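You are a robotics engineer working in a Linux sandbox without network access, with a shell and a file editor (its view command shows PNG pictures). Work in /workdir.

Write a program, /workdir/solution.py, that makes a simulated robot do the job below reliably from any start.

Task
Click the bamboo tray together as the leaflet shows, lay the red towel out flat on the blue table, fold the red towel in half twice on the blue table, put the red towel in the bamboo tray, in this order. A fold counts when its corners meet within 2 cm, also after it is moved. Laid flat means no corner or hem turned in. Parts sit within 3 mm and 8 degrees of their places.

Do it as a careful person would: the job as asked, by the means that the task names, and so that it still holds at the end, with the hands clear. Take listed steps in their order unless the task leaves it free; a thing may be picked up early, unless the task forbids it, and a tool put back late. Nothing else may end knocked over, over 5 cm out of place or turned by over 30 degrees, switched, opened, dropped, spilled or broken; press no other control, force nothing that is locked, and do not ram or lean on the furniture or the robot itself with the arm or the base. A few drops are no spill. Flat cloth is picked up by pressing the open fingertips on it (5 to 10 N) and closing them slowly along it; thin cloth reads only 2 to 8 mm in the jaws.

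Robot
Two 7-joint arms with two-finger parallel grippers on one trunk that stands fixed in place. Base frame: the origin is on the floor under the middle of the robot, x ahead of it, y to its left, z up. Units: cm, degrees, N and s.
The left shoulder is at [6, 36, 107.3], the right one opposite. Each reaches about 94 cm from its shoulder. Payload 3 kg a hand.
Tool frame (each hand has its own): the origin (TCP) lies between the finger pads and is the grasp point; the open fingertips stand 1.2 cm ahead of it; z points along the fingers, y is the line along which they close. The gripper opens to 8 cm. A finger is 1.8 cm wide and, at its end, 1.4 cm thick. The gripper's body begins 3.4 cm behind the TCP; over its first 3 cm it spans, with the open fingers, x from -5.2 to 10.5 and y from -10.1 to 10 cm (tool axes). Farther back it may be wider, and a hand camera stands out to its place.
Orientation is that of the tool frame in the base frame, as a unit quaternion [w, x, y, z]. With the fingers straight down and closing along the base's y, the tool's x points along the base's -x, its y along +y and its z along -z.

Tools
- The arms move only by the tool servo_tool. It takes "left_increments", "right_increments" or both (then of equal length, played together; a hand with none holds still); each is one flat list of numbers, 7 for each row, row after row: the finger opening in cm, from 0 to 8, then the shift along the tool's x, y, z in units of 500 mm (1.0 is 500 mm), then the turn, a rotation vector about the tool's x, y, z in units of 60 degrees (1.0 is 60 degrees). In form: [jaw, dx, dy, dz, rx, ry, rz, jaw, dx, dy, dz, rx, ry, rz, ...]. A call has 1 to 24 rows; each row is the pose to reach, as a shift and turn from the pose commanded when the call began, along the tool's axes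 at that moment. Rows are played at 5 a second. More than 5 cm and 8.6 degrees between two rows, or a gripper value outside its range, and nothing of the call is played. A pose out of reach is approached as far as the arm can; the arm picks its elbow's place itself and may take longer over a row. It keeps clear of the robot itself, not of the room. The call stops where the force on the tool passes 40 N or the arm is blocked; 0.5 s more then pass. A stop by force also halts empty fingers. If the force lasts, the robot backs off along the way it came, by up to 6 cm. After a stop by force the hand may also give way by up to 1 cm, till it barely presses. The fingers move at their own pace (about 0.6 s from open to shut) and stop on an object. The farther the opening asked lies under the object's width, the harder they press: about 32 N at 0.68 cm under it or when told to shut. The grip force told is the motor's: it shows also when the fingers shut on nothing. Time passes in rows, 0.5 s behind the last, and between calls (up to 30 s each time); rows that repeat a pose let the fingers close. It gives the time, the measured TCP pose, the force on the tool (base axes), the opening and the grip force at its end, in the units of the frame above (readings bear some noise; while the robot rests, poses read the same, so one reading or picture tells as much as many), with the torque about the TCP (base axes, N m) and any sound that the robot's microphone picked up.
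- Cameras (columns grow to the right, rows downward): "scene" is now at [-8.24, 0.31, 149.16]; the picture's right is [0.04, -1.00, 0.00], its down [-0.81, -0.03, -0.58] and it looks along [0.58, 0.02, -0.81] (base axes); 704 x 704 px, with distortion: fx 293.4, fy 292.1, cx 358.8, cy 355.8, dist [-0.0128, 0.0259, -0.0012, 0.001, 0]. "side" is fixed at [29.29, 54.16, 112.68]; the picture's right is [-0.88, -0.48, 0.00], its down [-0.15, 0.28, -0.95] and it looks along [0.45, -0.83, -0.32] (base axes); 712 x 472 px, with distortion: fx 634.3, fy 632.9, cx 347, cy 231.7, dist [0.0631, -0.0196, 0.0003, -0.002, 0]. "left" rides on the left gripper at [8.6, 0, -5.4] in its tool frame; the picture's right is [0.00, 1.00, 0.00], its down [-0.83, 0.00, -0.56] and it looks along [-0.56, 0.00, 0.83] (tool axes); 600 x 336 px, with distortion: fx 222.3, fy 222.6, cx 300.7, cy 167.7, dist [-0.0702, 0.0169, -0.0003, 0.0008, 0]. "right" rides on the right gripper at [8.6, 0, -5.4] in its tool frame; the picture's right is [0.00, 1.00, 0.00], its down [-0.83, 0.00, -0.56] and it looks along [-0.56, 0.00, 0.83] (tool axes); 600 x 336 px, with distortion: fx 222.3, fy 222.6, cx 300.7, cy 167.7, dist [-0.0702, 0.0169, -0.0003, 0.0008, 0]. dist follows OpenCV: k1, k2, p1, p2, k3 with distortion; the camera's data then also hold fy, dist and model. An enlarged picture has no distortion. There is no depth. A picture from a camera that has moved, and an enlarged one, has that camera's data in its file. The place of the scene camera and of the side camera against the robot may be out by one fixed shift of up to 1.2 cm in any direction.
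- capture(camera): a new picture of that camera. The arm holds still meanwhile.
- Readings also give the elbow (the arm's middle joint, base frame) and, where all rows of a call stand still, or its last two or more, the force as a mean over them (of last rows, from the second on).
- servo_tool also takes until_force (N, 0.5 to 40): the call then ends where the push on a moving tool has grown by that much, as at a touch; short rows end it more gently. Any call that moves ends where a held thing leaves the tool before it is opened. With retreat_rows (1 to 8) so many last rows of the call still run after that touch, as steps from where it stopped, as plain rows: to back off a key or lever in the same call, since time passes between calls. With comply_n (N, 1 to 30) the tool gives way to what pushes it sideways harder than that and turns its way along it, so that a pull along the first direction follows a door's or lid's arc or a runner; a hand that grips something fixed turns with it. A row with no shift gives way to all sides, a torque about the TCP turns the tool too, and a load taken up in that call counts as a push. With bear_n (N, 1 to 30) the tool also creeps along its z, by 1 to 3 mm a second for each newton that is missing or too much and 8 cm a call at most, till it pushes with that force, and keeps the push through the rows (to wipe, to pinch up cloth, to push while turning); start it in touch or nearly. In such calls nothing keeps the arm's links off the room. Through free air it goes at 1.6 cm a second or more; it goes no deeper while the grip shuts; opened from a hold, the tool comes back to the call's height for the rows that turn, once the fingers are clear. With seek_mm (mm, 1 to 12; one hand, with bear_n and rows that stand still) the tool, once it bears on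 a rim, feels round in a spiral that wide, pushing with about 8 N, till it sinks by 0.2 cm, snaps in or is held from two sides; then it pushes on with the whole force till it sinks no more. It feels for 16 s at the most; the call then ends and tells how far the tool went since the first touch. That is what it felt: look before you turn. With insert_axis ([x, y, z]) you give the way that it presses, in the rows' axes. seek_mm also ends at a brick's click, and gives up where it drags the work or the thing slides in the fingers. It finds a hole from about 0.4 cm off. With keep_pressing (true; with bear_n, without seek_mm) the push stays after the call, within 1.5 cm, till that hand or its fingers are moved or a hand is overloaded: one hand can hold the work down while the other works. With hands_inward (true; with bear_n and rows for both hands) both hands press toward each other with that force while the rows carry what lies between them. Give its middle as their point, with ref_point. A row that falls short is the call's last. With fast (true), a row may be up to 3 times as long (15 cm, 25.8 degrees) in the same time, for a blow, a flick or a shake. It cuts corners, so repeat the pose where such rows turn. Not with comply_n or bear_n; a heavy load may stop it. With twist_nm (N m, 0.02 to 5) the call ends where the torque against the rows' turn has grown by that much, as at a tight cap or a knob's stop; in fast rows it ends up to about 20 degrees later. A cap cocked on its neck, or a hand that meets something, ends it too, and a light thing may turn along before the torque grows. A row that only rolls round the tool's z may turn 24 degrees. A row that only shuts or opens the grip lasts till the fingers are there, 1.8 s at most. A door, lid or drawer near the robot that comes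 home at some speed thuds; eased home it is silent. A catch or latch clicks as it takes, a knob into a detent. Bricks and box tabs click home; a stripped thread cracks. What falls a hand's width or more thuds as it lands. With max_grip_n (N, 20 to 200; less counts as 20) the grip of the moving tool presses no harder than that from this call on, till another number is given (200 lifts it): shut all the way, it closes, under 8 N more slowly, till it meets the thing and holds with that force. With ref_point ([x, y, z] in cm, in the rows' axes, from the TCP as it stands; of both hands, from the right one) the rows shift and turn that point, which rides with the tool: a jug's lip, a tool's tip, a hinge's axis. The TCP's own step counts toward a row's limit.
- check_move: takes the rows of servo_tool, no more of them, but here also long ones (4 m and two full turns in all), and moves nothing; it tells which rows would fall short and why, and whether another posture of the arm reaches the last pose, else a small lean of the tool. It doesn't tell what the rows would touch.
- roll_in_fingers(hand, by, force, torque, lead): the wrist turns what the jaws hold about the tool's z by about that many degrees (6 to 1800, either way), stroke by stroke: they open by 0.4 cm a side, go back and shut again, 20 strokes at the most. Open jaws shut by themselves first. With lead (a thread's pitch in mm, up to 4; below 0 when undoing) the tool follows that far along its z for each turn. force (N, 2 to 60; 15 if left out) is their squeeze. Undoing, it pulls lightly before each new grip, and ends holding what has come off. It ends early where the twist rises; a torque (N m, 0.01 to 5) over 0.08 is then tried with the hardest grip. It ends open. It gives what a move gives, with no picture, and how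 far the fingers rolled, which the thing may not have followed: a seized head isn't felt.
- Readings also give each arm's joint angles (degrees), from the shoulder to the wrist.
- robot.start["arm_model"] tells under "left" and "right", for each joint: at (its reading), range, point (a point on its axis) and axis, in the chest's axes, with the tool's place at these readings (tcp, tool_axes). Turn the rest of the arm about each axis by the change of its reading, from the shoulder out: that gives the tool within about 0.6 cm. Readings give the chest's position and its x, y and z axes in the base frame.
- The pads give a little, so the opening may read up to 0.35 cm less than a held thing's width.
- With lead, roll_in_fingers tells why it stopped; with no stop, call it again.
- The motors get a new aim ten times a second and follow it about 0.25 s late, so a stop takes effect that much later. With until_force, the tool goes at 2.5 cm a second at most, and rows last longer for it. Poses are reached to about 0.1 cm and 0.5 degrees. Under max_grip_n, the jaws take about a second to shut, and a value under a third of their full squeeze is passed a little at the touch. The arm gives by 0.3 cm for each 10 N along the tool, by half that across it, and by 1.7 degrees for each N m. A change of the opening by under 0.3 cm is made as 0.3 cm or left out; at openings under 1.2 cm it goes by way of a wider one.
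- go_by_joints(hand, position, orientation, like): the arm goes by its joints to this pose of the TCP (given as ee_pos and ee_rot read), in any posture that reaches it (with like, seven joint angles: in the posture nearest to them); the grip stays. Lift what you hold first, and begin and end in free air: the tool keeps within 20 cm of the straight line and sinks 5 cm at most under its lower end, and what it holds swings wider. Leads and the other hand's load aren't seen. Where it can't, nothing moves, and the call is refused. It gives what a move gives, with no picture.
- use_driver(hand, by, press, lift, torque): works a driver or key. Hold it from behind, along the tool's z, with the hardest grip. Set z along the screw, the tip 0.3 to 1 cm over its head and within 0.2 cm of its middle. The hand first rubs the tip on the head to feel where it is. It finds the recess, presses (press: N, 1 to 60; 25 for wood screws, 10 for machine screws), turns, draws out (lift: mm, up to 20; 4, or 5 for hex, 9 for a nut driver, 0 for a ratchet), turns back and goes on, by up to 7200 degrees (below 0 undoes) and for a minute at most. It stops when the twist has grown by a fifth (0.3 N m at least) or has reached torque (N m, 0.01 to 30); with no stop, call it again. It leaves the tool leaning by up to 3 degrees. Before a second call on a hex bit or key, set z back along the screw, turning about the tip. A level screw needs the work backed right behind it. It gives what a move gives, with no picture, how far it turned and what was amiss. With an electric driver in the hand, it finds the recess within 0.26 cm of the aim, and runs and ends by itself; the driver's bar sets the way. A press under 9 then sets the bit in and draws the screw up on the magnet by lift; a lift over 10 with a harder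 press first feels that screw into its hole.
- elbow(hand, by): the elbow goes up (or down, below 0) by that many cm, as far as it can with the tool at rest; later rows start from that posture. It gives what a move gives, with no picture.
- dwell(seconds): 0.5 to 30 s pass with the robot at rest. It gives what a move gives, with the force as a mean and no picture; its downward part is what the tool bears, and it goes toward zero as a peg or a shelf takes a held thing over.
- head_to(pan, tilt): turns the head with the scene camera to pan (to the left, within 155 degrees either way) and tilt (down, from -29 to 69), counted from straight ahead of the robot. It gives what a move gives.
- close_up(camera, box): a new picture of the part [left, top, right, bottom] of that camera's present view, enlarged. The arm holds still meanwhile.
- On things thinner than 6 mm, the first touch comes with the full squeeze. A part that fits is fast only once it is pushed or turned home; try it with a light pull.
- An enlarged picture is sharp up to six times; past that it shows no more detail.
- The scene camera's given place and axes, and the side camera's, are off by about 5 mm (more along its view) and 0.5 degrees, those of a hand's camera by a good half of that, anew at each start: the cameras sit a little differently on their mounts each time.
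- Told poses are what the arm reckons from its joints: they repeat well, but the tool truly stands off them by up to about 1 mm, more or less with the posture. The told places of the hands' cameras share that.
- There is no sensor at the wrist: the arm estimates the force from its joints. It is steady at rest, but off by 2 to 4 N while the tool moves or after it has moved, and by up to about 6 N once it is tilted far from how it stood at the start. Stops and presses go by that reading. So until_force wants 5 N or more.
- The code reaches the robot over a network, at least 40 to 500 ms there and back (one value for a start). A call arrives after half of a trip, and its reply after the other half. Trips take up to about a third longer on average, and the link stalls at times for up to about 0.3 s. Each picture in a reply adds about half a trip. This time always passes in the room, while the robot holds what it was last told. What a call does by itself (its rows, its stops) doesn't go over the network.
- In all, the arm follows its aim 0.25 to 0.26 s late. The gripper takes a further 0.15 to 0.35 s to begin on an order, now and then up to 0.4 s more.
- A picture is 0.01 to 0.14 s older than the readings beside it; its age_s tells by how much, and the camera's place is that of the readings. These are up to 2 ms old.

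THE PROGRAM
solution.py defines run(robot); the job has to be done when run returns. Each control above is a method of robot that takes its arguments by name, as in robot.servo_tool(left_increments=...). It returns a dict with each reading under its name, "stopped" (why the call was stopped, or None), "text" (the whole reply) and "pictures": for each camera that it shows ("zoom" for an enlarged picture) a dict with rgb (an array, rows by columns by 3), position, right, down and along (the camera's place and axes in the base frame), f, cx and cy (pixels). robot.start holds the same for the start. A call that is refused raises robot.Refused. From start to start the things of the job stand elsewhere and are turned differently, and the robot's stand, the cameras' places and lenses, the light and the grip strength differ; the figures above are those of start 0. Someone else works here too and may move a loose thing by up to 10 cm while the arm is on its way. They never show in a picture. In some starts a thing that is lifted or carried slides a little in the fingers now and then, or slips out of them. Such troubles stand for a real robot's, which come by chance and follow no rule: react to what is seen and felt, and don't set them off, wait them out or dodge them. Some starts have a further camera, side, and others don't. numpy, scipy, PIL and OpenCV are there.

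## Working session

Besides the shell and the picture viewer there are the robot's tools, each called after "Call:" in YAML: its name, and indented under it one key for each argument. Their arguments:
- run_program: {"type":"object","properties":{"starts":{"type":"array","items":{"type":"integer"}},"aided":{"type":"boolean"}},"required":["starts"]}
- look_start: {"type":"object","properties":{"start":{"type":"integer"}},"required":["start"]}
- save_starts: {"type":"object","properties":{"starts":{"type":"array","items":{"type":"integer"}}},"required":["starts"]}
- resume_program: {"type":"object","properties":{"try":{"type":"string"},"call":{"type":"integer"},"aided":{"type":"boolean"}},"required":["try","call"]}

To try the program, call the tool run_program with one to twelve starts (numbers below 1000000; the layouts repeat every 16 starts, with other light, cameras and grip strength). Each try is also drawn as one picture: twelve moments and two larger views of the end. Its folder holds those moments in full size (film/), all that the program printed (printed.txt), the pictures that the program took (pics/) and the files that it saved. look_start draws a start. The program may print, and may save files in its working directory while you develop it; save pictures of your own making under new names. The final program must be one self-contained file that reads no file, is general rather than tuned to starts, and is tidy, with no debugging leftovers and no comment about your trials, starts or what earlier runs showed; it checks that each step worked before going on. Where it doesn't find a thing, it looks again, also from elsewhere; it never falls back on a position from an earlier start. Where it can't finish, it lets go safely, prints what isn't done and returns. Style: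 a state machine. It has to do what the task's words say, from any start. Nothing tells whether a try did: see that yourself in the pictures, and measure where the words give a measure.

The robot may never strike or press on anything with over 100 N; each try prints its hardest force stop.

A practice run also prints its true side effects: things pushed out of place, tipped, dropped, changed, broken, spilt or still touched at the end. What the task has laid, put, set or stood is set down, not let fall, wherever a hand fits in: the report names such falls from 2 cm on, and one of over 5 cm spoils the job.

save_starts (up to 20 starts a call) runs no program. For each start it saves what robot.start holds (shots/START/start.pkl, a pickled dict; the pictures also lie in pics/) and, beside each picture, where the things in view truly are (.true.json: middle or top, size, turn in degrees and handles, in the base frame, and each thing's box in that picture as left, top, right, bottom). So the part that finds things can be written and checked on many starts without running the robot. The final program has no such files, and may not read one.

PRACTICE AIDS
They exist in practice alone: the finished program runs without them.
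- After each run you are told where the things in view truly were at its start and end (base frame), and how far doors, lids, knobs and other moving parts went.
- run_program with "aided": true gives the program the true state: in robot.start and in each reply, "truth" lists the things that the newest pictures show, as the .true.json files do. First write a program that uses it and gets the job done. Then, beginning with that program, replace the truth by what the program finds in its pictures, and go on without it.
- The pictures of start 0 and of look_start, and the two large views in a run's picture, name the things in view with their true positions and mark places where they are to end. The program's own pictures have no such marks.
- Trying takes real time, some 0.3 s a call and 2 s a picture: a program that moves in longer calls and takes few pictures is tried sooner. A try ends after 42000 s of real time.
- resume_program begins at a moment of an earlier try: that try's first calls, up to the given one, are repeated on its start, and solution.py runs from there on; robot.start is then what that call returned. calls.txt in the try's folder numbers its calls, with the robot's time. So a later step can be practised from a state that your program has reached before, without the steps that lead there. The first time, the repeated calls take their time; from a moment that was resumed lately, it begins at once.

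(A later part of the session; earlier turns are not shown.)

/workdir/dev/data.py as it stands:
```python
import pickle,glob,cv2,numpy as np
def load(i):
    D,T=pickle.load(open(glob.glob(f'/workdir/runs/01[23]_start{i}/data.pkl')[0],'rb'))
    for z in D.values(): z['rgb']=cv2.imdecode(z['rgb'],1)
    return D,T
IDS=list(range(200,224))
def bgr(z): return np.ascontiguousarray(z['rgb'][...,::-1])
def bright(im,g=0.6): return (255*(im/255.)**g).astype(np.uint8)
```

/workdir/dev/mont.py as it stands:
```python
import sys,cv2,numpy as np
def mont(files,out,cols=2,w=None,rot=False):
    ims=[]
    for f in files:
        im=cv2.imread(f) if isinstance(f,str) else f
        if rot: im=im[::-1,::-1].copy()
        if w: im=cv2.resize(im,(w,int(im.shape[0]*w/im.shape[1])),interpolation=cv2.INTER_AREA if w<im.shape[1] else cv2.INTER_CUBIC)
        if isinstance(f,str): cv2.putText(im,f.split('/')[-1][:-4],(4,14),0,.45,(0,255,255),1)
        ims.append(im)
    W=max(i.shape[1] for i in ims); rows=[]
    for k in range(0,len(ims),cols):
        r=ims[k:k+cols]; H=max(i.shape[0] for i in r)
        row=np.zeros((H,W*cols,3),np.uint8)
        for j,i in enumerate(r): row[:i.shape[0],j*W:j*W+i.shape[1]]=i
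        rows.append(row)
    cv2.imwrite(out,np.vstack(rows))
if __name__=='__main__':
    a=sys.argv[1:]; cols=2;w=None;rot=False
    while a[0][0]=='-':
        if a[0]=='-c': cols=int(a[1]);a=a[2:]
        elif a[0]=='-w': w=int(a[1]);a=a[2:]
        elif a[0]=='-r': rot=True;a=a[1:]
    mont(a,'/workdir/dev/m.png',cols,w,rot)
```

```bash
cd /workdir && for s in 12 14; do echo "#### $s"; sed -n '/clear_table/,$p' runs/021_start$s/log.txt | cut -c1-260; done
```

```text
#### 12
 305.5 == clear_table 4
 308.4   elbow right [-0.71, -18.49, 133.99] [-57.3, -47.4, 27.8, 154.2, 21.0, 71.0, -45.1]
 310.2      ! joints [] [] [('left', [34.94, 50.03, 108.06], [-6, -44, -18, 155, -13, 68, -14]), ('right', [34.98, -50.05, 107.98], [-26, -42, 0, 155, 0, 67, -26])]
 310.2   tray in view 37 1.61 [ 0.52 -0.08 -0.19] err [ 0.03 -0.06 -0.07] yaw 0.6 tilt 0/0.0
 310.2   tray [ 65.01 -38.51  74.  ] -101.17 goal [ 54.83 -41.56  74.  ] False
 315.8   tray in view 38 1.54 [ 0.42  0.05 -0.09] err [-0.08  0.06 -0.07] yaw 0.7 tilt 0/0.0
 328.6   tray in view 39 1.36 [ 0.06  0.05 -0.58] err [-0.08  0.08 -0.07] yaw 0.4 tilt 0/0.0
 328.6 CLOTH begins
 332.0   towel 40 1.01 [49.52 35.35 47.44 34.5 ] [1.62 0.81 1.12 9.56] 0.91
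 332.0    seen [40.83 56.5  54.83  9.   88.58 19.5  74.33 64.75] true [54.8, 8.5, 74.1, 88.6, 19.1, 74.1, 73.2, 66.6, 74.0, 40.5, 56.5, 74.1] 75.70 1.00
 332.0 == drag 4
 332.0   drag 5.30 Hold([71.05 16.35 75.02] way 17 span 30.3 (180, 180) lean [-20.05  -6.24]) Hold([60.82 -7.6  75.02] way 0 span 30.8 (180, 180) lean [-21.    -0.13])
 343.5   tugged [(array([76.46, -7.65, 74.52]), array([-3.1,  0.3,  5.9])), (array([46.07, -7.36, 74.57]), array([ 5.8,  1. , 14.2]))]
 344.7      ! {} [] [('right', array([0.81, 0.61]))] [('left', [76.16, -7.5, 83.33], [37, 61, -6, 63, -11, 38, 43]), ('right', [45.38, -7.52, 82.94], [-12, 23, 44, 140, -84, 25, 105])]
 348.6   towel 41 1.02 [49.5  35.51 49.52 34.26] [2.69 0.5  1.69 2.38] 0.99
 348.6    seen [43.33 39.75 43.33 -9.75 78.83 -9.   77.58 40.5 ] true [43.3, -10.0, 74.1, 78.7, -9.4, 74.1, 77.8, 40.4, 74.1, 43.0, 40.0, 74.1] 74.50 1.00
 348.6   slack [-0.35 -0.11  0.11 -0.38 -0.88 -0.12] 0
 348.6 == fold 4
 348.6   crease Hold([61.46 15.39 74.95] way 1 span 31.3 (180, 180) lean [-19.    -0.41]) bow 0.69
 365.1   pinch [('left', array([77.45, 15.65, 74.5 ]), 0.28), ('right', array([46.16, 15.13, 74.56]), 0.24)]
 383.2   towel 42 0.51 [24.5  36.25 24.81 34.75] [3.5  2.81 4.44 2.94] 1.00
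 383.2    seen [43.08 18.75 43.33 -5.75 79.58 -5.75 77.83 19.  ] true [42.1, 18.5, 74.1, 77.5, 19.0, 74.1, 78.1, 18.8, 74.2, 42.8, 18.9, 74.2] 75.80 0.52 GAPS [35.4, 36.0, 0.6, 0.8, 34.7, 35.3]
 383.2   front edge [42.43 19.25 74.  ] [43.07 -5.88 74.  ] depth 36.23 front 40.33
 383.2 == draw_to_edge 4
 391.4   tugged [(array([43.03, 16.86, 74.35]), array([-0.2, -0.8,  5.5])), (array([43.13, -3.14, 74.34]), array([ 3. , -2.2,  5.9]))]
 395.6   towel 43 0.49 [25.   33.59 24.76 34.11] [2.25 0.12 3.56 3.12] 1.27
 395.6    seen [40.83 19.   40.83 -6.   74.33 -8.5  74.83 16.25] true [39.1, 18.6, 73.9, 74.6, 16.3, 74.1, 75.1, 16.0, 74.2, 39.9, 18.9, 74.3] 75.70 0.52 GAPS [35.6, 36.1, 0.6, 0.9, 34.8, 35.3]
 395.6   front edge [39.1  18.94 74.  ] [39.1  -5.89 74.  ] depth 36.23 front 40.33
 395.6 == fold_again 4
 401.8   posture left [  45.   -6.  -11.  163. -124.   29.   63.] [0.03 0.37]
 403.2      ! joints [] [] [('left', [37.81, 16.63, 87.16], [30, -6, 4, 163, -124, 28, 64]), ('right', [37.85, -3.59, 87.14], [61, 6, -10, 149, -101, 33, 54])]
 403.2   posture right [  61.    6.  -10.  149. -101.   33.   54.] [0.07 0.18]
 405.6      ! joints [] [] [('left', [37.8, 16.63, 87.16], [31, -6, 4, 163, -124, 28, 64]), ('right', [37.76, -3.59, 87.1], [8, 7, 44, 150, -102, 38, 53])]
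 409.5    peek 44 [array([42.75, 16.65, 76.91]), array([42.72, -3.57, 76.96])] [39.8, 18.3, 75.9, 74.6, 16.3, 74.1, 75.1, 16.0, 74.2, 40.3, 18.8, 75.6] 76.50 0.51 GAPS [34.9, 35.4, 0.6, 0.8, 34.4, 34.9]
 412.3   clamped [(0.28, array([ 0.9, -0.7, 14.7])), (0.29, array([ 3.6, -1.8,  8.3]))] [40.58 16.63 74.92]
 412.3    peek 45 [array([40.58, 16.63, 74.92]), array([40.52, -3.6 , 74.88])] [39.3, 17.9, 76.1, 73.8, 16.7, 74.1, 74.4, 16.4, 74.2, 39.7, 18.4, 75.9] 76.40 0.52 GAPS [34.6, 35.2, 0.7, 0.7, 34.2, 34.8]
 418.9    peek 46 [array([ 35.85,  16.6 , 110.61]), array([ 35.87,  -3.53, 110.52])] [35.8, 17.8, 112.5, 35.2, 17.4, 77.0, 36.4, 17.0, 76.6, 35.9, 18.3, 111.9] 112.70 0.06 GAPS [35.5, 35.9, 1.3, 0.8, 34.9, 35.3]
 423.9   out 47 1.33 [69.84 16.64 88.01] tail [43.79 18.23 74.  ] [43.33 -6.75 74.  ] [69.5, 17.9, 89.8, 44.5, 18.1, 74.3, 44.1, 17.7, 74.1, 69.7, 18.4, 89.2] 90.20 0.40 GAPS [29.4, 29.9, 0.6, 0.8, 29.3, 29.7]
 428.9    peek 48 [array([45.52, 15.71, 75.96]), array([45.13, -4.28, 75.93])] [44.5, 17.0, 77.4, 45.1, 18.2, 74.4, 44.7, 17.9, 74.1, 44.8, 17.5, 77.0] 77.80 0.25 GAPS [3.3, 3.4, 0.6, 0.7, 2.7, 2.9]
 437.2   towel 49 0.27 [23.83 18.5  25.08 18.53] [2.69 4.   2.75 3.81] 1.26
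 437.2    seen [44.08 17.5  42.08 -6.25 60.58 -6.5  62.58 18.5 ] true [43.3, 17.4, 74.1, 45.1, 18.2, 74.2, 44.7, 17.9, 74.1, 44.0, 17.9, 74.5] 77.70 0.26 GAPS [2.0, 1.5, 0.5, 0.9, 1.2, 0.8]
 437.2   front edge [43.71 18.17 74.  ] [42.18 -7.   74.  ] depth 18.88 front 40.33
 437.2 == draw_to_edge 4
 444.7   tugged [(array([43.04, 15.37, 74.61]), array([ 0.4, -0.2,  3. ])), (array([43.17, -4.78, 74.51]), array([ 2.3, -1.1,  7. ]))]
 449.3   towel 50 0.26 [23.52 16.53 24.93 18.5 ] [1.75 0.06 2.81 2.81] 0.56
 449.3    seen [41.08 17.25 40.08 -6.25 56.58 -7.25 59.58 17.5 ] true [40.3, 17.4, 74.0, 42.1, 18.0, 74.2, 41.7, 17.7, 74.1, 41.1, 17.8, 74.5] 77.50 0.27 GAPS [1.9, 1.4, 0.5, 1.0, 1.1, 0.7]
 449.3   front edge [40.68 17.89 74.  ] [40.68 -7.25 74.  ] depth 18.88 front 40.33
 449.3 == draw_to_edge 4
 457.2   tugged [(array([43.09, 15.41, 74.66]), array([1.4, 0.3, 2. ])), (array([43.22, -4.74, 74.45]), array([ 2.2, -2. ,  5.3]))]
 461.8   towel 51 0.25 [24.04 17.34 24.62 17.79] [4.75 3.25 5.25 4.19] 1.21
 461.8    seen [40.83 18.   37.08 -5.75 54.33 -7.5  58.58 16.75] true [39.5, 17.6, 74.0, 41.4, 18.2, 74.2, 40.9, 17.9, 74.1, 40.3, 18.0, 74.5] 77.10 0.26 GAPS [2.0, 1.4, 0.6, 1.0, 1.2, 0.7]
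 461.8   front edge [39.6  17.97 74.  ] [39.6  -6.88 74.  ] depth 18.88 front 40.33
 461.8 == draw_to_edge 4
 469.6   tugged [(array([43.03, 15.52, 74.87]), array([ 0.6, -0.2,  3.6])), (array([43.2 , -4.35, 74.45]), array([ 2.9, -0.5,  5.3]))]
 473.6   towel 52 0.25 [24.03 16.38 25.53 17.4 ] [3.5  2.62 2.94 3.5 ] 0.92
 473.6    seen [41.08 18.25 36.08 -5.25 52.08 -8.75 58.33 16.  ] true [39.3, 17.8, 74.1, 41.3, 18.3, 74.2, 40.9, 18.0, 74.1, 40.2, 18.1, 74.5] 77.10 0.25 GAPS [2.1, 1.6, 0.5, 1.0, 1.2, 0.8]
 473.6   front edge [39.25 18.   74.  ] [39.25 -6.45 74.  ] depth 18.88 front 40.33
 473.6 == draw_to_edge 4
 481.6   tugged [(array([43.04, 15.49, 74.77]), array([-0.8, -0.7,  2.1])), (array([43.14, -3.97, 74.48]), array([ 2.5, -0.6,  3.7]))]
 486.2   elbow left [-6.11, 26.6, 136.08] [-33.9, -42.5, 7.4, 155.2, 5.3, 67.3, -30.5]
 489.0      ! joints [] [] [('left', [35.01, 50.01, 108.02], [6, -48, -28, 155, -22, 71, -6]), ('right', [34.99, -50.0, 107.91], [-12, -43, -12, 156, -9, 67, -18])]
 489.0   towel 53 0.25 [23.89 16.43 25.41 17.43] [3.69 2.94 2.81 4.69] 0.80
 489.0    seen [40.83 18.25 35.33 -5.   51.33 -8.75 58.08 15.75] true [39.1, 17.9, 74.1, 41.1, 18.3, 74.3, 40.7, 18.1, 74.1, 39.9, 18.2, 74.5] 77.00 0.25 GAPS [2.0, 1.6, 0.5, 0.9, 1.2, 0.9]
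 489.0   front edge [38.93 18.   74.  ] [38.93 -6.22 74.  ] depth 18.88 front 40.33
 489.0 == stow 4
 489.0   tray in view 54 1.63 [ 0.09 -0.12 -0.12] err [ 0.01 -0.04 -0.07] yaw 0.3 tilt 0/0.0
 489.0   tray [ 54.88 -41.62  74.  ] -90.58 goal [ 54.83 -26.61  74.  ] False
 494.2   tray in view 55 1.37 [-0.05 -0.01  0.03] err [-0.13  0.07 -0.07] yaw 0.5 tilt 0/0.0
 508.8   tray in view 56 1.37 [ 0.17 -0.16  0.22] err [-0.12 -0.03 -0.07] yaw 0.2 tilt 0/0.0
 512.0   towel 57 0.25 [23.89 16.68 25.35 17.43] [3.56 2.75 2.44 4.62] 0.80
 512.0    seen [40.83 18.25 35.33 -5.   51.58 -8.75 58.08 15.75] true [39.1, 17.9, 74.1, 41.1, 18.3, 74.3, 40.7, 18.1, 74.1, 39.9, 18.2, 74.5] 77.00 0.25 GAPS [2.0, 1.6, 0.5, 0.9, 1.2, 0.9]
 512.0   front edge [38.93 18.   74.  ] [38.93 -6.22 74.  ] depth 18.88 front 40.33
 512.0 == stow 4
 512.0   tray in view 58 1.65 [ 0.09 -0.12 -0.07] err [-0.03 -0.15 -0.07] yaw 0.2 tilt 0/0.0
 512.0   tray [ 54.67 -26.78  74.  ] -89.78 goal [ 54.83 -26.61  74.  ] True
 519.2   posture left [  35.   -5.    1.  162. -123.   29.   63.] [0.04 0.46]
 520.2      ! joints [] [] [('left', [37.75, 15.76, 87.14], [35, -5, 1, 162, -123, 29, 63]), ('right', [37.72, -3.99, 87.17], [46, 5, 4, 150, -101, 34, 53])]
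 520.2   posture right [  46.    5.    4.  150. -101.   34.   53.] [0.1  0.28]
 522.2      ! joints [] [] [('left', [37.76, 15.74, 87.14], [35, -5, 1, 162, -123, 29, 63]), ('right', [37.79, -3.9, 87.19], [8, 7, 42, 150, -102, 38, 52])]
 526.1    peek 59 [array([42.7 , 15.72, 76.91]), array([42.71, -3.95, 76.95])] [39.3, 17.2, 76.3, 41.0, 17.9, 75.1, 40.8, 17.7, 74.9, 40.2, 17.2, 76.0] 79.40 0.24 GAPS [2.2, 2.1, 0.3, 0.9, 1.4, 1.3]
 528.9   clamped [(0.45, array([-1.4, -1.9, 10.7])), (0.71, array([-0.6, -1.5, 12.7]))] [40.61 15.63 74.87]
 528.9    peek 60 [array([40.61, 15.63, 74.87]), array([40.56, -3.88, 74.86])] [38.8, 16.8, 76.5, 40.4, 17.5, 75.1, 40.2, 17.3, 75.1, 39.4, 16.8, 76.2] 77.20 0.21 GAPS [2.2, 2.0, 0.3, 0.7, 1.6, 1.4]
 535.4    peek 61 [array([ 62.27, -16.86,  98.98]), array([ 62.17, -36.61,  99.03])] [61.5, -15.6, 101.4, 62.2, -14.9, 99.3, 62.1, -15.1, 99.4, 62.0, -15.7, 100.6] 101.60 0.10 GAPS [2.3, 2.1, 0.2, 0.9, 1.5, 1.3]
 539.4    peek 62 [array([ 48.23, -17.09,  77.32]), array([ 48.11, -36.58,  77.49])] [47.4, -15.9, 79.8, 48.1, -15.2, 77.6, 48.0, -15.3, 77.8, 47.9, -15.9, 79.0] 79.90 0.20 GAPS [2.4, 2.2, 0.2, 0.9, 1.6, 1.3]
 550.9   elbow right [-3.4, -22.22, 135.31] [-46.7, -44.4, 18.6, 155.0, 13.9, 68.5, -38.5]
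 552.4      ! joints [] [] [('left', [35.18, 49.98, 107.77], [16, -52, -36, 154, -29, 74, 0]), ('right', [35.02, -50.04, 108.02], [-26, -42, 0, 155, 0, 67, -26])]
 552.4   towel 63 0.22 [20.76 14.08 22.02 18.93] [1.62 8.88 0.62 2.5 ] 1.21
 552.4    seen [ 46.33 -14.    46.83 -34.75  60.08 -39.5   64.83 -18.  ] true [44.3, -15.5, 74.9, 46.2, -14.6, 74.8, 46.1, -14.9, 74.7, 45.3, -15.5, 75.2] 80.00 0.24 GAPS [2.1, 1.9, 0.3, 1.0, 1.3, 1.1]
 552.4 FINAL 64 [ 54.67 -26.78  74.  ] [44.3, -15.5, 74.9, 46.2, -14.6, 74.8, 46.1, -14.9, 74.7, 45.3, -15.5, 75.2] 80.00 0.24 GAPS [2.1, 1.9, 0.3, 1.0, 1.3, 1.1]
 552.4 END real 2490.46 cpu 42.58
#### 14
 298.8 == clear_table 4
 301.6   elbow right [-1.4, -18.91, 134.21] [-55.2, -47.4, 26.3, 155.0, 20.2, 70.2, -43.5]
 303.3      ! joints [] [] [('left', [35.01, 49.97, 107.99], [-16, -43, -9, 155, -7, 67, -20]), ('right', [35.03, -50.03, 108.0], [-26, -42, 0, 156, 0, 67, -26])]
 303.3   tray in view 39 1.55 [ 0.38  0.16 -0.06] err [ 0.1  -0.14 -0.07] yaw -0.4 tilt 0/0.0
 303.3   tray [ 64.34 -42.28  74.  ] -96.39 goal [ 59.74 -37.97  74.  ] False
 308.4   tray in view 40 1.48 [ 0.24  0.19 -0.1 ] err [-0.05 -0.11 -0.07] yaw -0.5 tilt 0/0.0
 322.5   tray in view 41 1.38 [ 0.01 -0.09  0.24] err [-0.02 -0.15 -0.07] yaw 0.2 tilt 0/0.0
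 322.5 CLOTH begins
 325.8   towel 42 1.00 [45.64 33.85 49.83 35.06] [10.69  2.06  1.25  2.62] 1.38
 325.8    seen [57.99 59.75 40.74 17.5  71.99  4.5  91.74 50.25] true [42.8, 18.5, 69.2, 72.2, 4.2, 74.1, 92.0, 50.1, 74.1, 60.7, 62.8, 71.9] 75.60 1.00
 325.8 == drag 4
 325.8   drag 4.56 Hold([58.89 13.   75.02] way 155 span 25.8 (0, 180) lean [-18.99   8.98]) Hold([67.29 -3.02 75.02] way 178 span 26.3 (0, 180) lean [-20.98   0.92])
 336.8   tugged [(array([54.27, -2.63, 74.49]), array([0.8, 2.7, 2.1])), (array([80.63, -3.72, 74.45]), array([-1.5,  0.1,  4.5]))]
 341.3   elbow left [1.2, 15.9, 132.6] [116.0, 50.8, -146.8, 154.3, 26.5, 73.2, -50.0]
 346.3      ! joints [] [] [('left', [34.96, 50.03, 107.96], [7, -48, -28, 155, -22, 71, -6]), ('right', [34.96, -50.13, 107.71], [-43, -44, 15, 156, 12, 67, -36])]
 346.3   elbow right [-4.3, -23.51, 135.7] [-42.8, -43.7, 14.9, 155.7, 11.6, 67.3, -36.5]
 347.6      ! joints [] [] [('left', [34.97, 50.01, 107.96], [7, -48, -28, 155, -22, 71, -6]), ('right', [34.98, -50.02, 107.95], [-26, -42, 0, 155, 0, 67, -26])]
 347.6   towel 43 1.02 [49.68 35.48 49.34 34.76] [1.   1.   1.25 1.81] 0.91
 347.6    seen [54.49 47.5  47.99 -1.75 83.24 -5.75 88.99 43.25] true [47.9, -2.0, 74.1, 83.1, -6.2, 74.1, 89.1, 43.3, 74.1, 54.4, 47.6, 74.1] 74.60 1.00
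 347.6   slack [-0.34 -0.24 -0.3  -0.41 -0.88 -0.2 ] 0
 347.6 == fold 4
 347.6   crease Hold([69.04 20.77 74.95] way -7 span 31.3 (180, 180) lean [-18.87   2.23]) bow 0.36
 357.6   pinch [('left', array([85.18, 18.82, 74.45]), 0.23), ('right', array([53.97, 22.67, 74.43]), 0.26)]
 379.7   elbow left [-11.89, 57.72, 123.99] [-142.3, 68.2, 130.8, 151.0, -44.5, 88.5, 16.1]
 385.9      ! joints [] [] [('left', [34.94, 50.02, 107.98], [7, -48, -28, 154, -22, 71, -6]), ('right', [34.99, -50.05, 107.98], [-9, -44, -15, 155, -11, 68, -16])]
 385.9   towel 44 0.51 [24.75 36.25 24.56 34.25] [4.5  1.69 4.56 4.19] 1.00
 385.9    seen [48.49 22.75 48.24 -2.   84.49 -2.   82.74 22.5 ] true [46.8, 22.2, 74.1, 82.4, 22.6, 74.1, 83.0, 22.4, 74.2, 47.6, 22.5, 74.2] 75.80 0.53 GAPS [35.6, 36.2, 0.6, 0.9, 34.8, 35.4]
 385.9   front edge [47.24 22.75 74.  ] [47.88 -2.12 74.  ] depth 36.34 front 45.24
 385.9 == draw_to_edge 4
 395.3   tugged [(array([48.03, 20.35, 74.33]), array([2.1, 1.4, 4.3])), (array([48.11,  0.49, 74.23]), array([2.2, 0.4, 6. ]))]
 399.0   towel 45 0.49 [25.   34.78 24.26 34.32] [2.12 1.56 5.56 2.56] 1.02
 399.0    seen [45.74 22.75 45.74 -2.25 80.49 -3.75 79.99 20.5 ] true [44.0, 22.2, 73.8, 79.5, 20.8, 74.1, 80.1, 20.5, 74.2, 44.6, 22.5, 74.3] 75.80 0.52 GAPS [35.5, 36.1, 0.7, 0.8, 34.9, 35.6]
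 399.0   front edge [43.9  22.69 74.  ] [43.9  -2.14 74.  ] depth 36.34 front 45.24
 399.0 == fold_again 4
 404.2   posture left [  38.   -2.  -15.  158. -137.   24.   66.] [0.07 0.21]
 405.4      ! joints [] [] [('left', [42.68, 20.35, 87.13], [38, -2, -15, 158, -137, 25, 66]), ('right', [42.71, 0.24, 87.14], [56, 13, -8, 139, -98, 31, 49])]
 405.4   posture right [ 56.  13.  -8. 139. -98.  31.  49.] [0.08 0.26]
 407.6      ! joints [] [] [('left', [42.7, 20.35, 87.14], [38, -2, -15, 158, -137, 25, 66]), ('right', [42.69, 0.17, 87.13], [9, 16, 40, 140, -102, 42, 46])]
 411.4    peek 46 [array([47.64, 20.41, 76.94]), array([47.66,  0.23, 76.96])] [44.6, 22.0, 75.9, 79.5, 20.8, 74.1, 80.1, 20.5, 74.2, 45.0, 22.4, 75.7] 76.40 0.52 GAPS [35.0, 35.6, 0.7, 0.6, 34.6, 35.2]
 414.1   clamped [(0.33, array([1.7, 1.6, 7.6])), (0.3, array([2. , 0.3, 5.5]))] [45.43 20.39 74.74]
 414.1    peek 47 [array([45.43, 20.39, 74.74]), array([45.44,  0.14, 74.81])] [44.1, 21.6, 76.0, 78.9, 20.6, 74.1, 79.4, 20.4, 74.2, 44.4, 21.9, 75.8] 76.30 0.52 GAPS [34.9, 35.4, 0.5, 0.5, 34.6, 35.1]
 420.8    peek 48 [array([ 40.78,  20.41, 110.43]), array([ 40.84,   0.1 , 110.53])] [40.8, 21.6, 112.3, 40.5, 21.1, 76.8, 40.9, 20.9, 76.4, 40.8, 22.0, 111.9] 112.60 0.06 GAPS [35.5, 35.9, 0.6, 0.6, 35.1, 35.5]
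 425.5   out 49 1.44 [74.55 20.21 88.05] tail [48.43 22.5  74.  ] [47.6 -2.5 74. ] [74.3, 21.5, 89.9, 49.2, 22.4, 74.3, 48.9, 22.2, 74.1, 74.4, 21.9, 89.5] 90.00 0.41 GAPS [29.6, 29.9, 0.4, 0.6, 29.4, 29.8]
 430.9    peek 50 [array([50.4 , 20.19, 75.77]), array([49.62, -0.23, 75.89])] [49.3, 21.5, 77.2, 49.7, 22.5, 74.4, 49.3, 22.4, 74.1, 49.5, 21.8, 77.0] 77.80 0.26 GAPS [3.0, 3.2, 0.5, 0.4, 2.7, 3.0]
 439.2   elbow left [1.61, 15.61, 132.39] [-65.1, -51.3, 33.9, 154.4, 27.2, 73.3, -50.5]
 442.1      ! joints [] [] [('left', [34.99, 50.02, 107.95], [6, -48, -28, 155, -22, 71, -6]), ('right', [34.89, -49.98, 107.98], [-27, -43, 1, 156, 1, 67, -26])]
 442.1   towel 51 0.27 [23.63 19.51 25.03 18.28] [4.38 4.88 2.25 2.81] 1.66
 442.1    seen [48.99 21.75 46.49 -1.75 65.99 -2.25 67.24 22.75] true [48.1, 21.9, 74.2, 49.7, 22.5, 74.3, 49.4, 22.4, 74.1, 48.7, 22.0, 74.5] 78.00 0.26 GAPS [1.7, 1.4, 0.4, 0.7, 1.1, 0.9]
 442.1   front edge [48.4  22.41 74.  ] [46.73 -2.62 74.  ] depth 19.00 front 45.24
 442.1 == draw_to_edge 4
 449.5   tugged [(array([48.01, 19.52, 74.52]), array([2.3, 2.6, 5.5])), (array([47.97, -0.33, 74.44]), array([ 3.5, -0.4,  6.3]))]
 453.2   towel 52 0.25 [24.38 19.26 24.75 16.55] [ 2.69 10.19  1.38  2.12] 2.23
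 453.2    seen [45.74 22.25 43.24 -2.   62.49 -1.25 62.24 23.5 ] true [43.2, 21.5, 74.2, 44.8, 22.2, 74.3, 44.4, 22.1, 74.1, 43.6, 21.7, 74.5] 77.80 0.27 GAPS [1.7, 1.3, 0.5, 0.5, 1.3, 1.0]
 453.2   front edge [43.49 22.3  74.  ] [43.49 -2.51 74.  ] depth 19.00 front 45.24
 453.2 == stow 4
 453.2   tray in view 53 1.56 [ 0.13 -0.05  0.06] err [ 0.11 -0.2  -0.07] yaw 0.3 tilt 0/0.0
 453.2   tray [ 59.65 -37.99  74.  ] -89.76 goal [ 59.74 -22.61  74.  ] False
 458.3   tray in view 54 1.40 [ 0.    0.01 -0.03] err [-0.02 -0.13 -0.07] yaw 0.2 tilt 0/0.0
 470.4   tray in view 55 1.37 [ 0.06 -0.17  0.63] err [-0.03 -0.12 -0.07] yaw -0.4 tilt 0/0.0
 473.7   towel 56 0.25 [24.38 19.26 24.75 16.55] [2.81 9.75 1.69 2.06] 2.23
 473.7    seen [45.74 22.25 43.24 -2.   62.49 -1.25 62.24 23.5 ] true [43.2, 21.5, 74.2, 44.8, 22.2, 74.3, 44.4, 22.1, 74.1, 43.6, 21.7, 74.5] 77.80 0.27 GAPS [1.7, 1.3, 0.5, 0.5, 1.3, 1.0]
 473.7   front edge [43.49 22.3  74.  ] [43.49 -2.51 74.  ] depth 19.00 front 45.24
 473.7 == stow 4
 473.7   tray in view 57 1.59 [ 0.1  -0.08  0.13] err [ 0.07 -0.2  -0.07] yaw -0.2 tilt 0/0.0
 473.7   tray [ 59.58 -22.67  74.  ] -89.37 goal [ 59.74 -22.61  74.  ] True
 480.2   posture left [  41.   -2.  -18.  158. -137.   25.   66.] [0.09 0.44]
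 481.4      ! joints [] [] [('left', [42.69, 20.03, 87.14], [41, -2, -18, 158, -136, 25, 66]), ('right', [42.7, -0.18, 87.13], [38, 12, 10, 140, -100, 34, 49])]
 481.4   posture right [  38.   12.   10.  140. -100.   34.   49.] [0.04 0.58]
 483.1      ! joints [] [] [('left', [42.7, 20.02, 87.14], [41, -2, -18, 158, -136, 25, 66]), ('right', [42.67, -0.21, 87.11], [8, 16, 40, 140, -102, 41, 47])]
 487.0    peek 58 [array([47.65, 20.06, 76.91]), array([47.73, -0.22, 76.99])] [43.9, 21.4, 76.5, 45.1, 22.1, 75.3, 44.8, 22.0, 75.3, 44.2, 21.5, 76.5] 77.80 0.26 GAPS [1.8, 1.6, 0.3, 0.3, 1.6, 1.4]
 489.7   clamped [(0.53, array([1.4, 0.7, 6.2])), (0.49, array([ 1.9, -1. ,  8.1]))] [45.43 19.88 74.78]
 489.7    peek 59 [array([45.43, 19.88, 74.78]), array([45.39, -0.17, 74.89])] [43.5, 21.1, 76.7, 44.7, 21.9, 75.5, 44.5, 21.7, 75.5, 43.8, 21.1, 76.6] 77.90 0.25 GAPS [1.9, 1.7, 0.3, 0.3, 1.6, 1.4]
 495.9    peek 60 [array([ 66.94, -12.47,  99.06]), array([ 67.43, -32.55,  98.95])] [66.1, -11.3, 101.6, 66.6, -10.5, 99.9, 66.5, -10.7, 100.1, 66.4, -11.2, 101.3] 101.60 0.07 GAPS [1.9, 1.7, 0.3, 0.4, 1.6, 1.3]
 499.6    peek 61 [array([ 52.93, -12.56,  77.38]), array([ 53.16, -32.93,  77.43])] [52.1, -11.3, 80.0, 52.7, -10.5, 78.3, 52.5, -10.7, 78.6, 52.4, -11.3, 79.8] 80.10 0.22 GAPS [2.0, 1.6, 0.4, 0.4, 1.7, 1.3]
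 511.2   elbow right [-1.99, -19.71, 134.49] [-53.1, -46.6, 24.2, 154.9, 18.4, 70.0, -42.3]
 512.8      ! joints [] [] [('left', [35.03, 50.02, 107.87], [25, -58, -42, 153, -35, 79, 7]), ('right', [34.95, -50.0, 107.95], [-26, -42, 0, 156, 0, 67, -26])]
 512.8   towel 62 0.25 [19.54 18.39 24.77 18.31] [2.31 4.88 2.   2.69] 1.10
 512.8    seen [ 50.74 -12.    51.99 -31.5   69.99 -35.25  68.99 -10.5 ] true [48.6, -11.4, 75.7, 49.4, -10.6, 74.9, 49.1, -10.7, 74.7, 49.8, -11.2, 75.4] 78.10 0.28 GAPS [1.4, 1.3, 0.4, 1.3, 0.9, 1.1]
 512.8 FINAL 63 [ 59.58 -22.67  74.  ] [48.6, -11.4, 75.7, 49.4, -10.6, 74.9, 49.1, -10.7, 74.7, 49.8, -11.2, 75.4] 78.10 0.28 GAPS [1.4, 1.3, 0.4, 1.3, 0.9, 1.1]
 512.8 END real 2171.60 cpu 41.93
```

View /workdir/runs/021_start14/film.png

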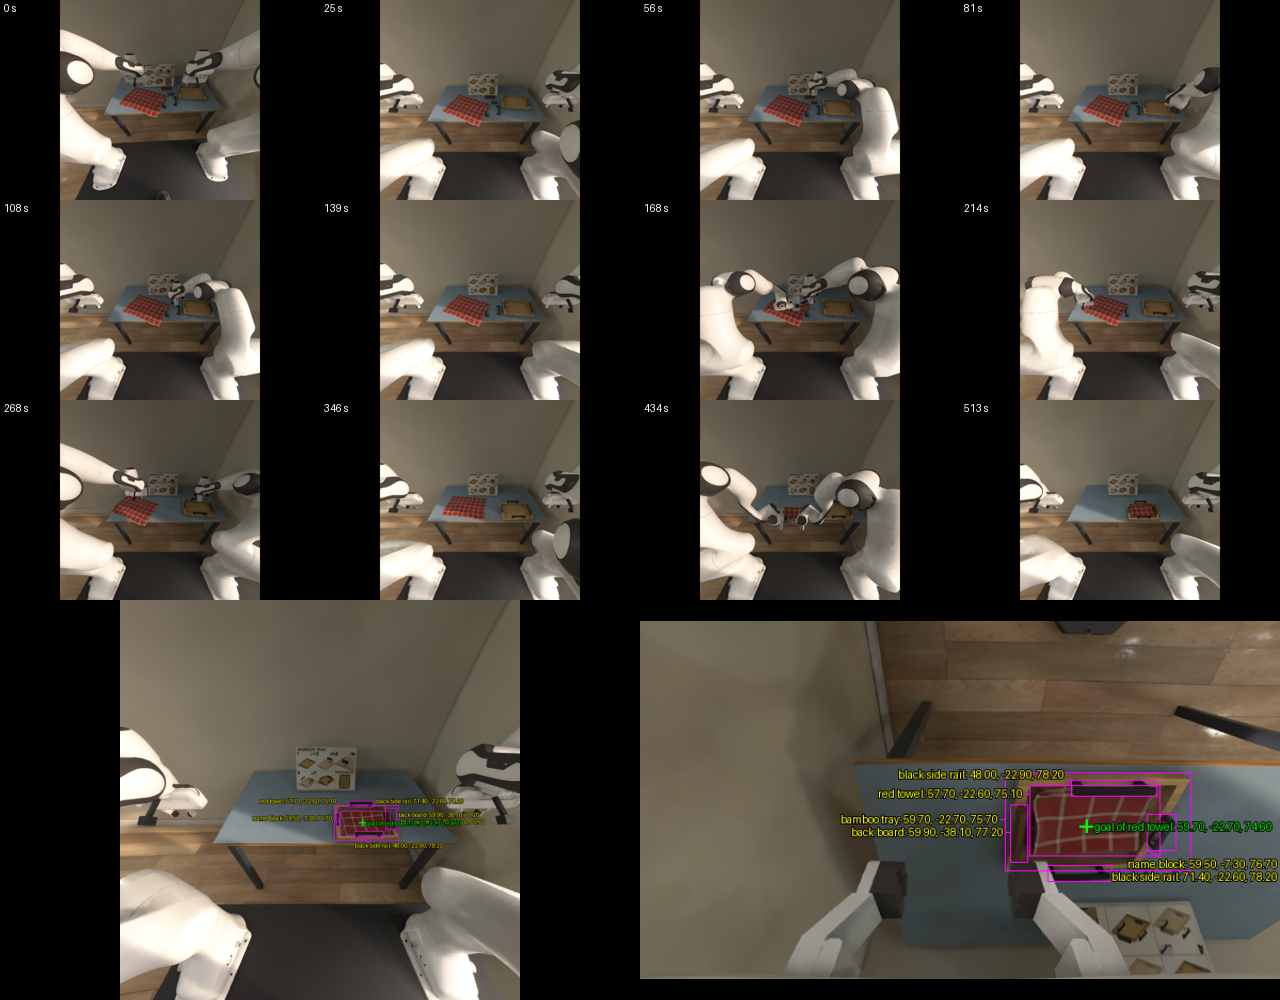

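```bash
cd /workdir && cat dev/show.py dev/lib.py | head -60; python3 dev/show.py 021_start12:42,45,46,47,48,49,50,53,59,61,62,64 -w 480 -c 4 2>&1 | tail -3
```

```text
"""show.py start|runfolder n1 n2 ... [-w width] [-c cols]"""
from lib import *
a=sys.argv[1:]; w=500;c=3
if '-w' in a: k=a.index('-w'); w=int(a[k+1]); del a[k:k+2]
if '-c' in a: k=a.index('-c'); c=int(a[k+1]); del a[k:k+2]
ims=[]
for x in a:
    if ':' in x:
        s,x=x.split(':'); R=records('/workdir/runs/'+s if '_' in s else lastrun(s)); tag=s
    for n in x.split(','):
        r=R[int(n)]; im=bright(cv2.imdecode(r['pic']['rgb'],1)[...,::-1],.7).copy(); cv2.putText(im,f'{tag}:{n} t={r["t"]:.0f}',(4,18),0,.6,(0,255,255),2); ims.append(im)
mont(ims,'/workdir/dev/m.png',c,w)
import glob,sys,os
sys.path.insert(0,'/workdir/dev')
for _f in sorted(glob.glob('/workdir/src/[a-y]_*.py')): exec(compile(open(_f).read(),_f,'exec'))
from data import *
from mont import mont
def thing(T,name): return [t for t in T if t['name']==name and ('centre' in t or name=='blue table')]
NAMES={'board':'back board','block':'name block','rail':'black side rail'}
np.set_printoptions(precision=2,suppress=True,linewidth=200)
def draw(v,items,k=1,g=0.7):
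    im=cv2.resize(bright(v.rgb[...,::-1],g),None,fx=k,fy=k,interpolation=cv2.INTER_CUBIC)
    for sh,pose in items:
        _,uv,_,w=v.outline(sh,pose)
        for p,ww in zip(uv,w): cv2.circle(im,tuple(np.round(((p+.5)*k-.5)*16).astype(int)),12,(0,255,0) if ww>.9 else (0,200,255),-1,cv2.LINE_AA,4)
    return im
def crop(v,im,pt,r,k=1):
    c=v.project(np.array(pt,float))*k; s=r*v.scale(np.array(pt,float))*k
    return cv2.getRectSubPix(im,(int(2*s),int(2*s)),tuple(map(float,c)))
import pickle
def lastrun(start=None):
    return sorted(glob.glob('/workdir/runs/*_start%s'%('*' if start is None else start)))[-1]
def records(run):
    out={}
    with open(run+'/views.pkl','rb') as f:
        while True:
            try: r=pickle.load(f)
            except EOFError: return out
            out[r['n']]=r
def view_of(r,error=None):
    z=dict(r['pic']); z['rgb']=cv2.imdecode(z['rgb'],1); v=View(z,r['error'] if error is None else error,r['tint']); v.truth=r['truth']; v.n=r['n']; return v
def log(*a): print(*['%.2f'%x if isinstance(x,(float,np.floating)) else x for x in a])
exec(open('/workdir/dev/devtools.py').read().split('DEVNAMES')[0].join(['','']) if 0 else 'DEVNAMES'+open('/workdir/dev/devtools.py').read().split('DEVNAMES',1)[1])
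def held_records(run):
    H={}
    with open(run+'/held.pkl','rb') as f:
        while True:
            try: h=pickle.load(f); H[h[0]]=h
            except EOFError: return H
class FakeArms:
    def __init__(s,r): s.r=r
    def pose(s,h): return s.r['pose'][h]
    def width(s,h): return s.r['width'][h]
```

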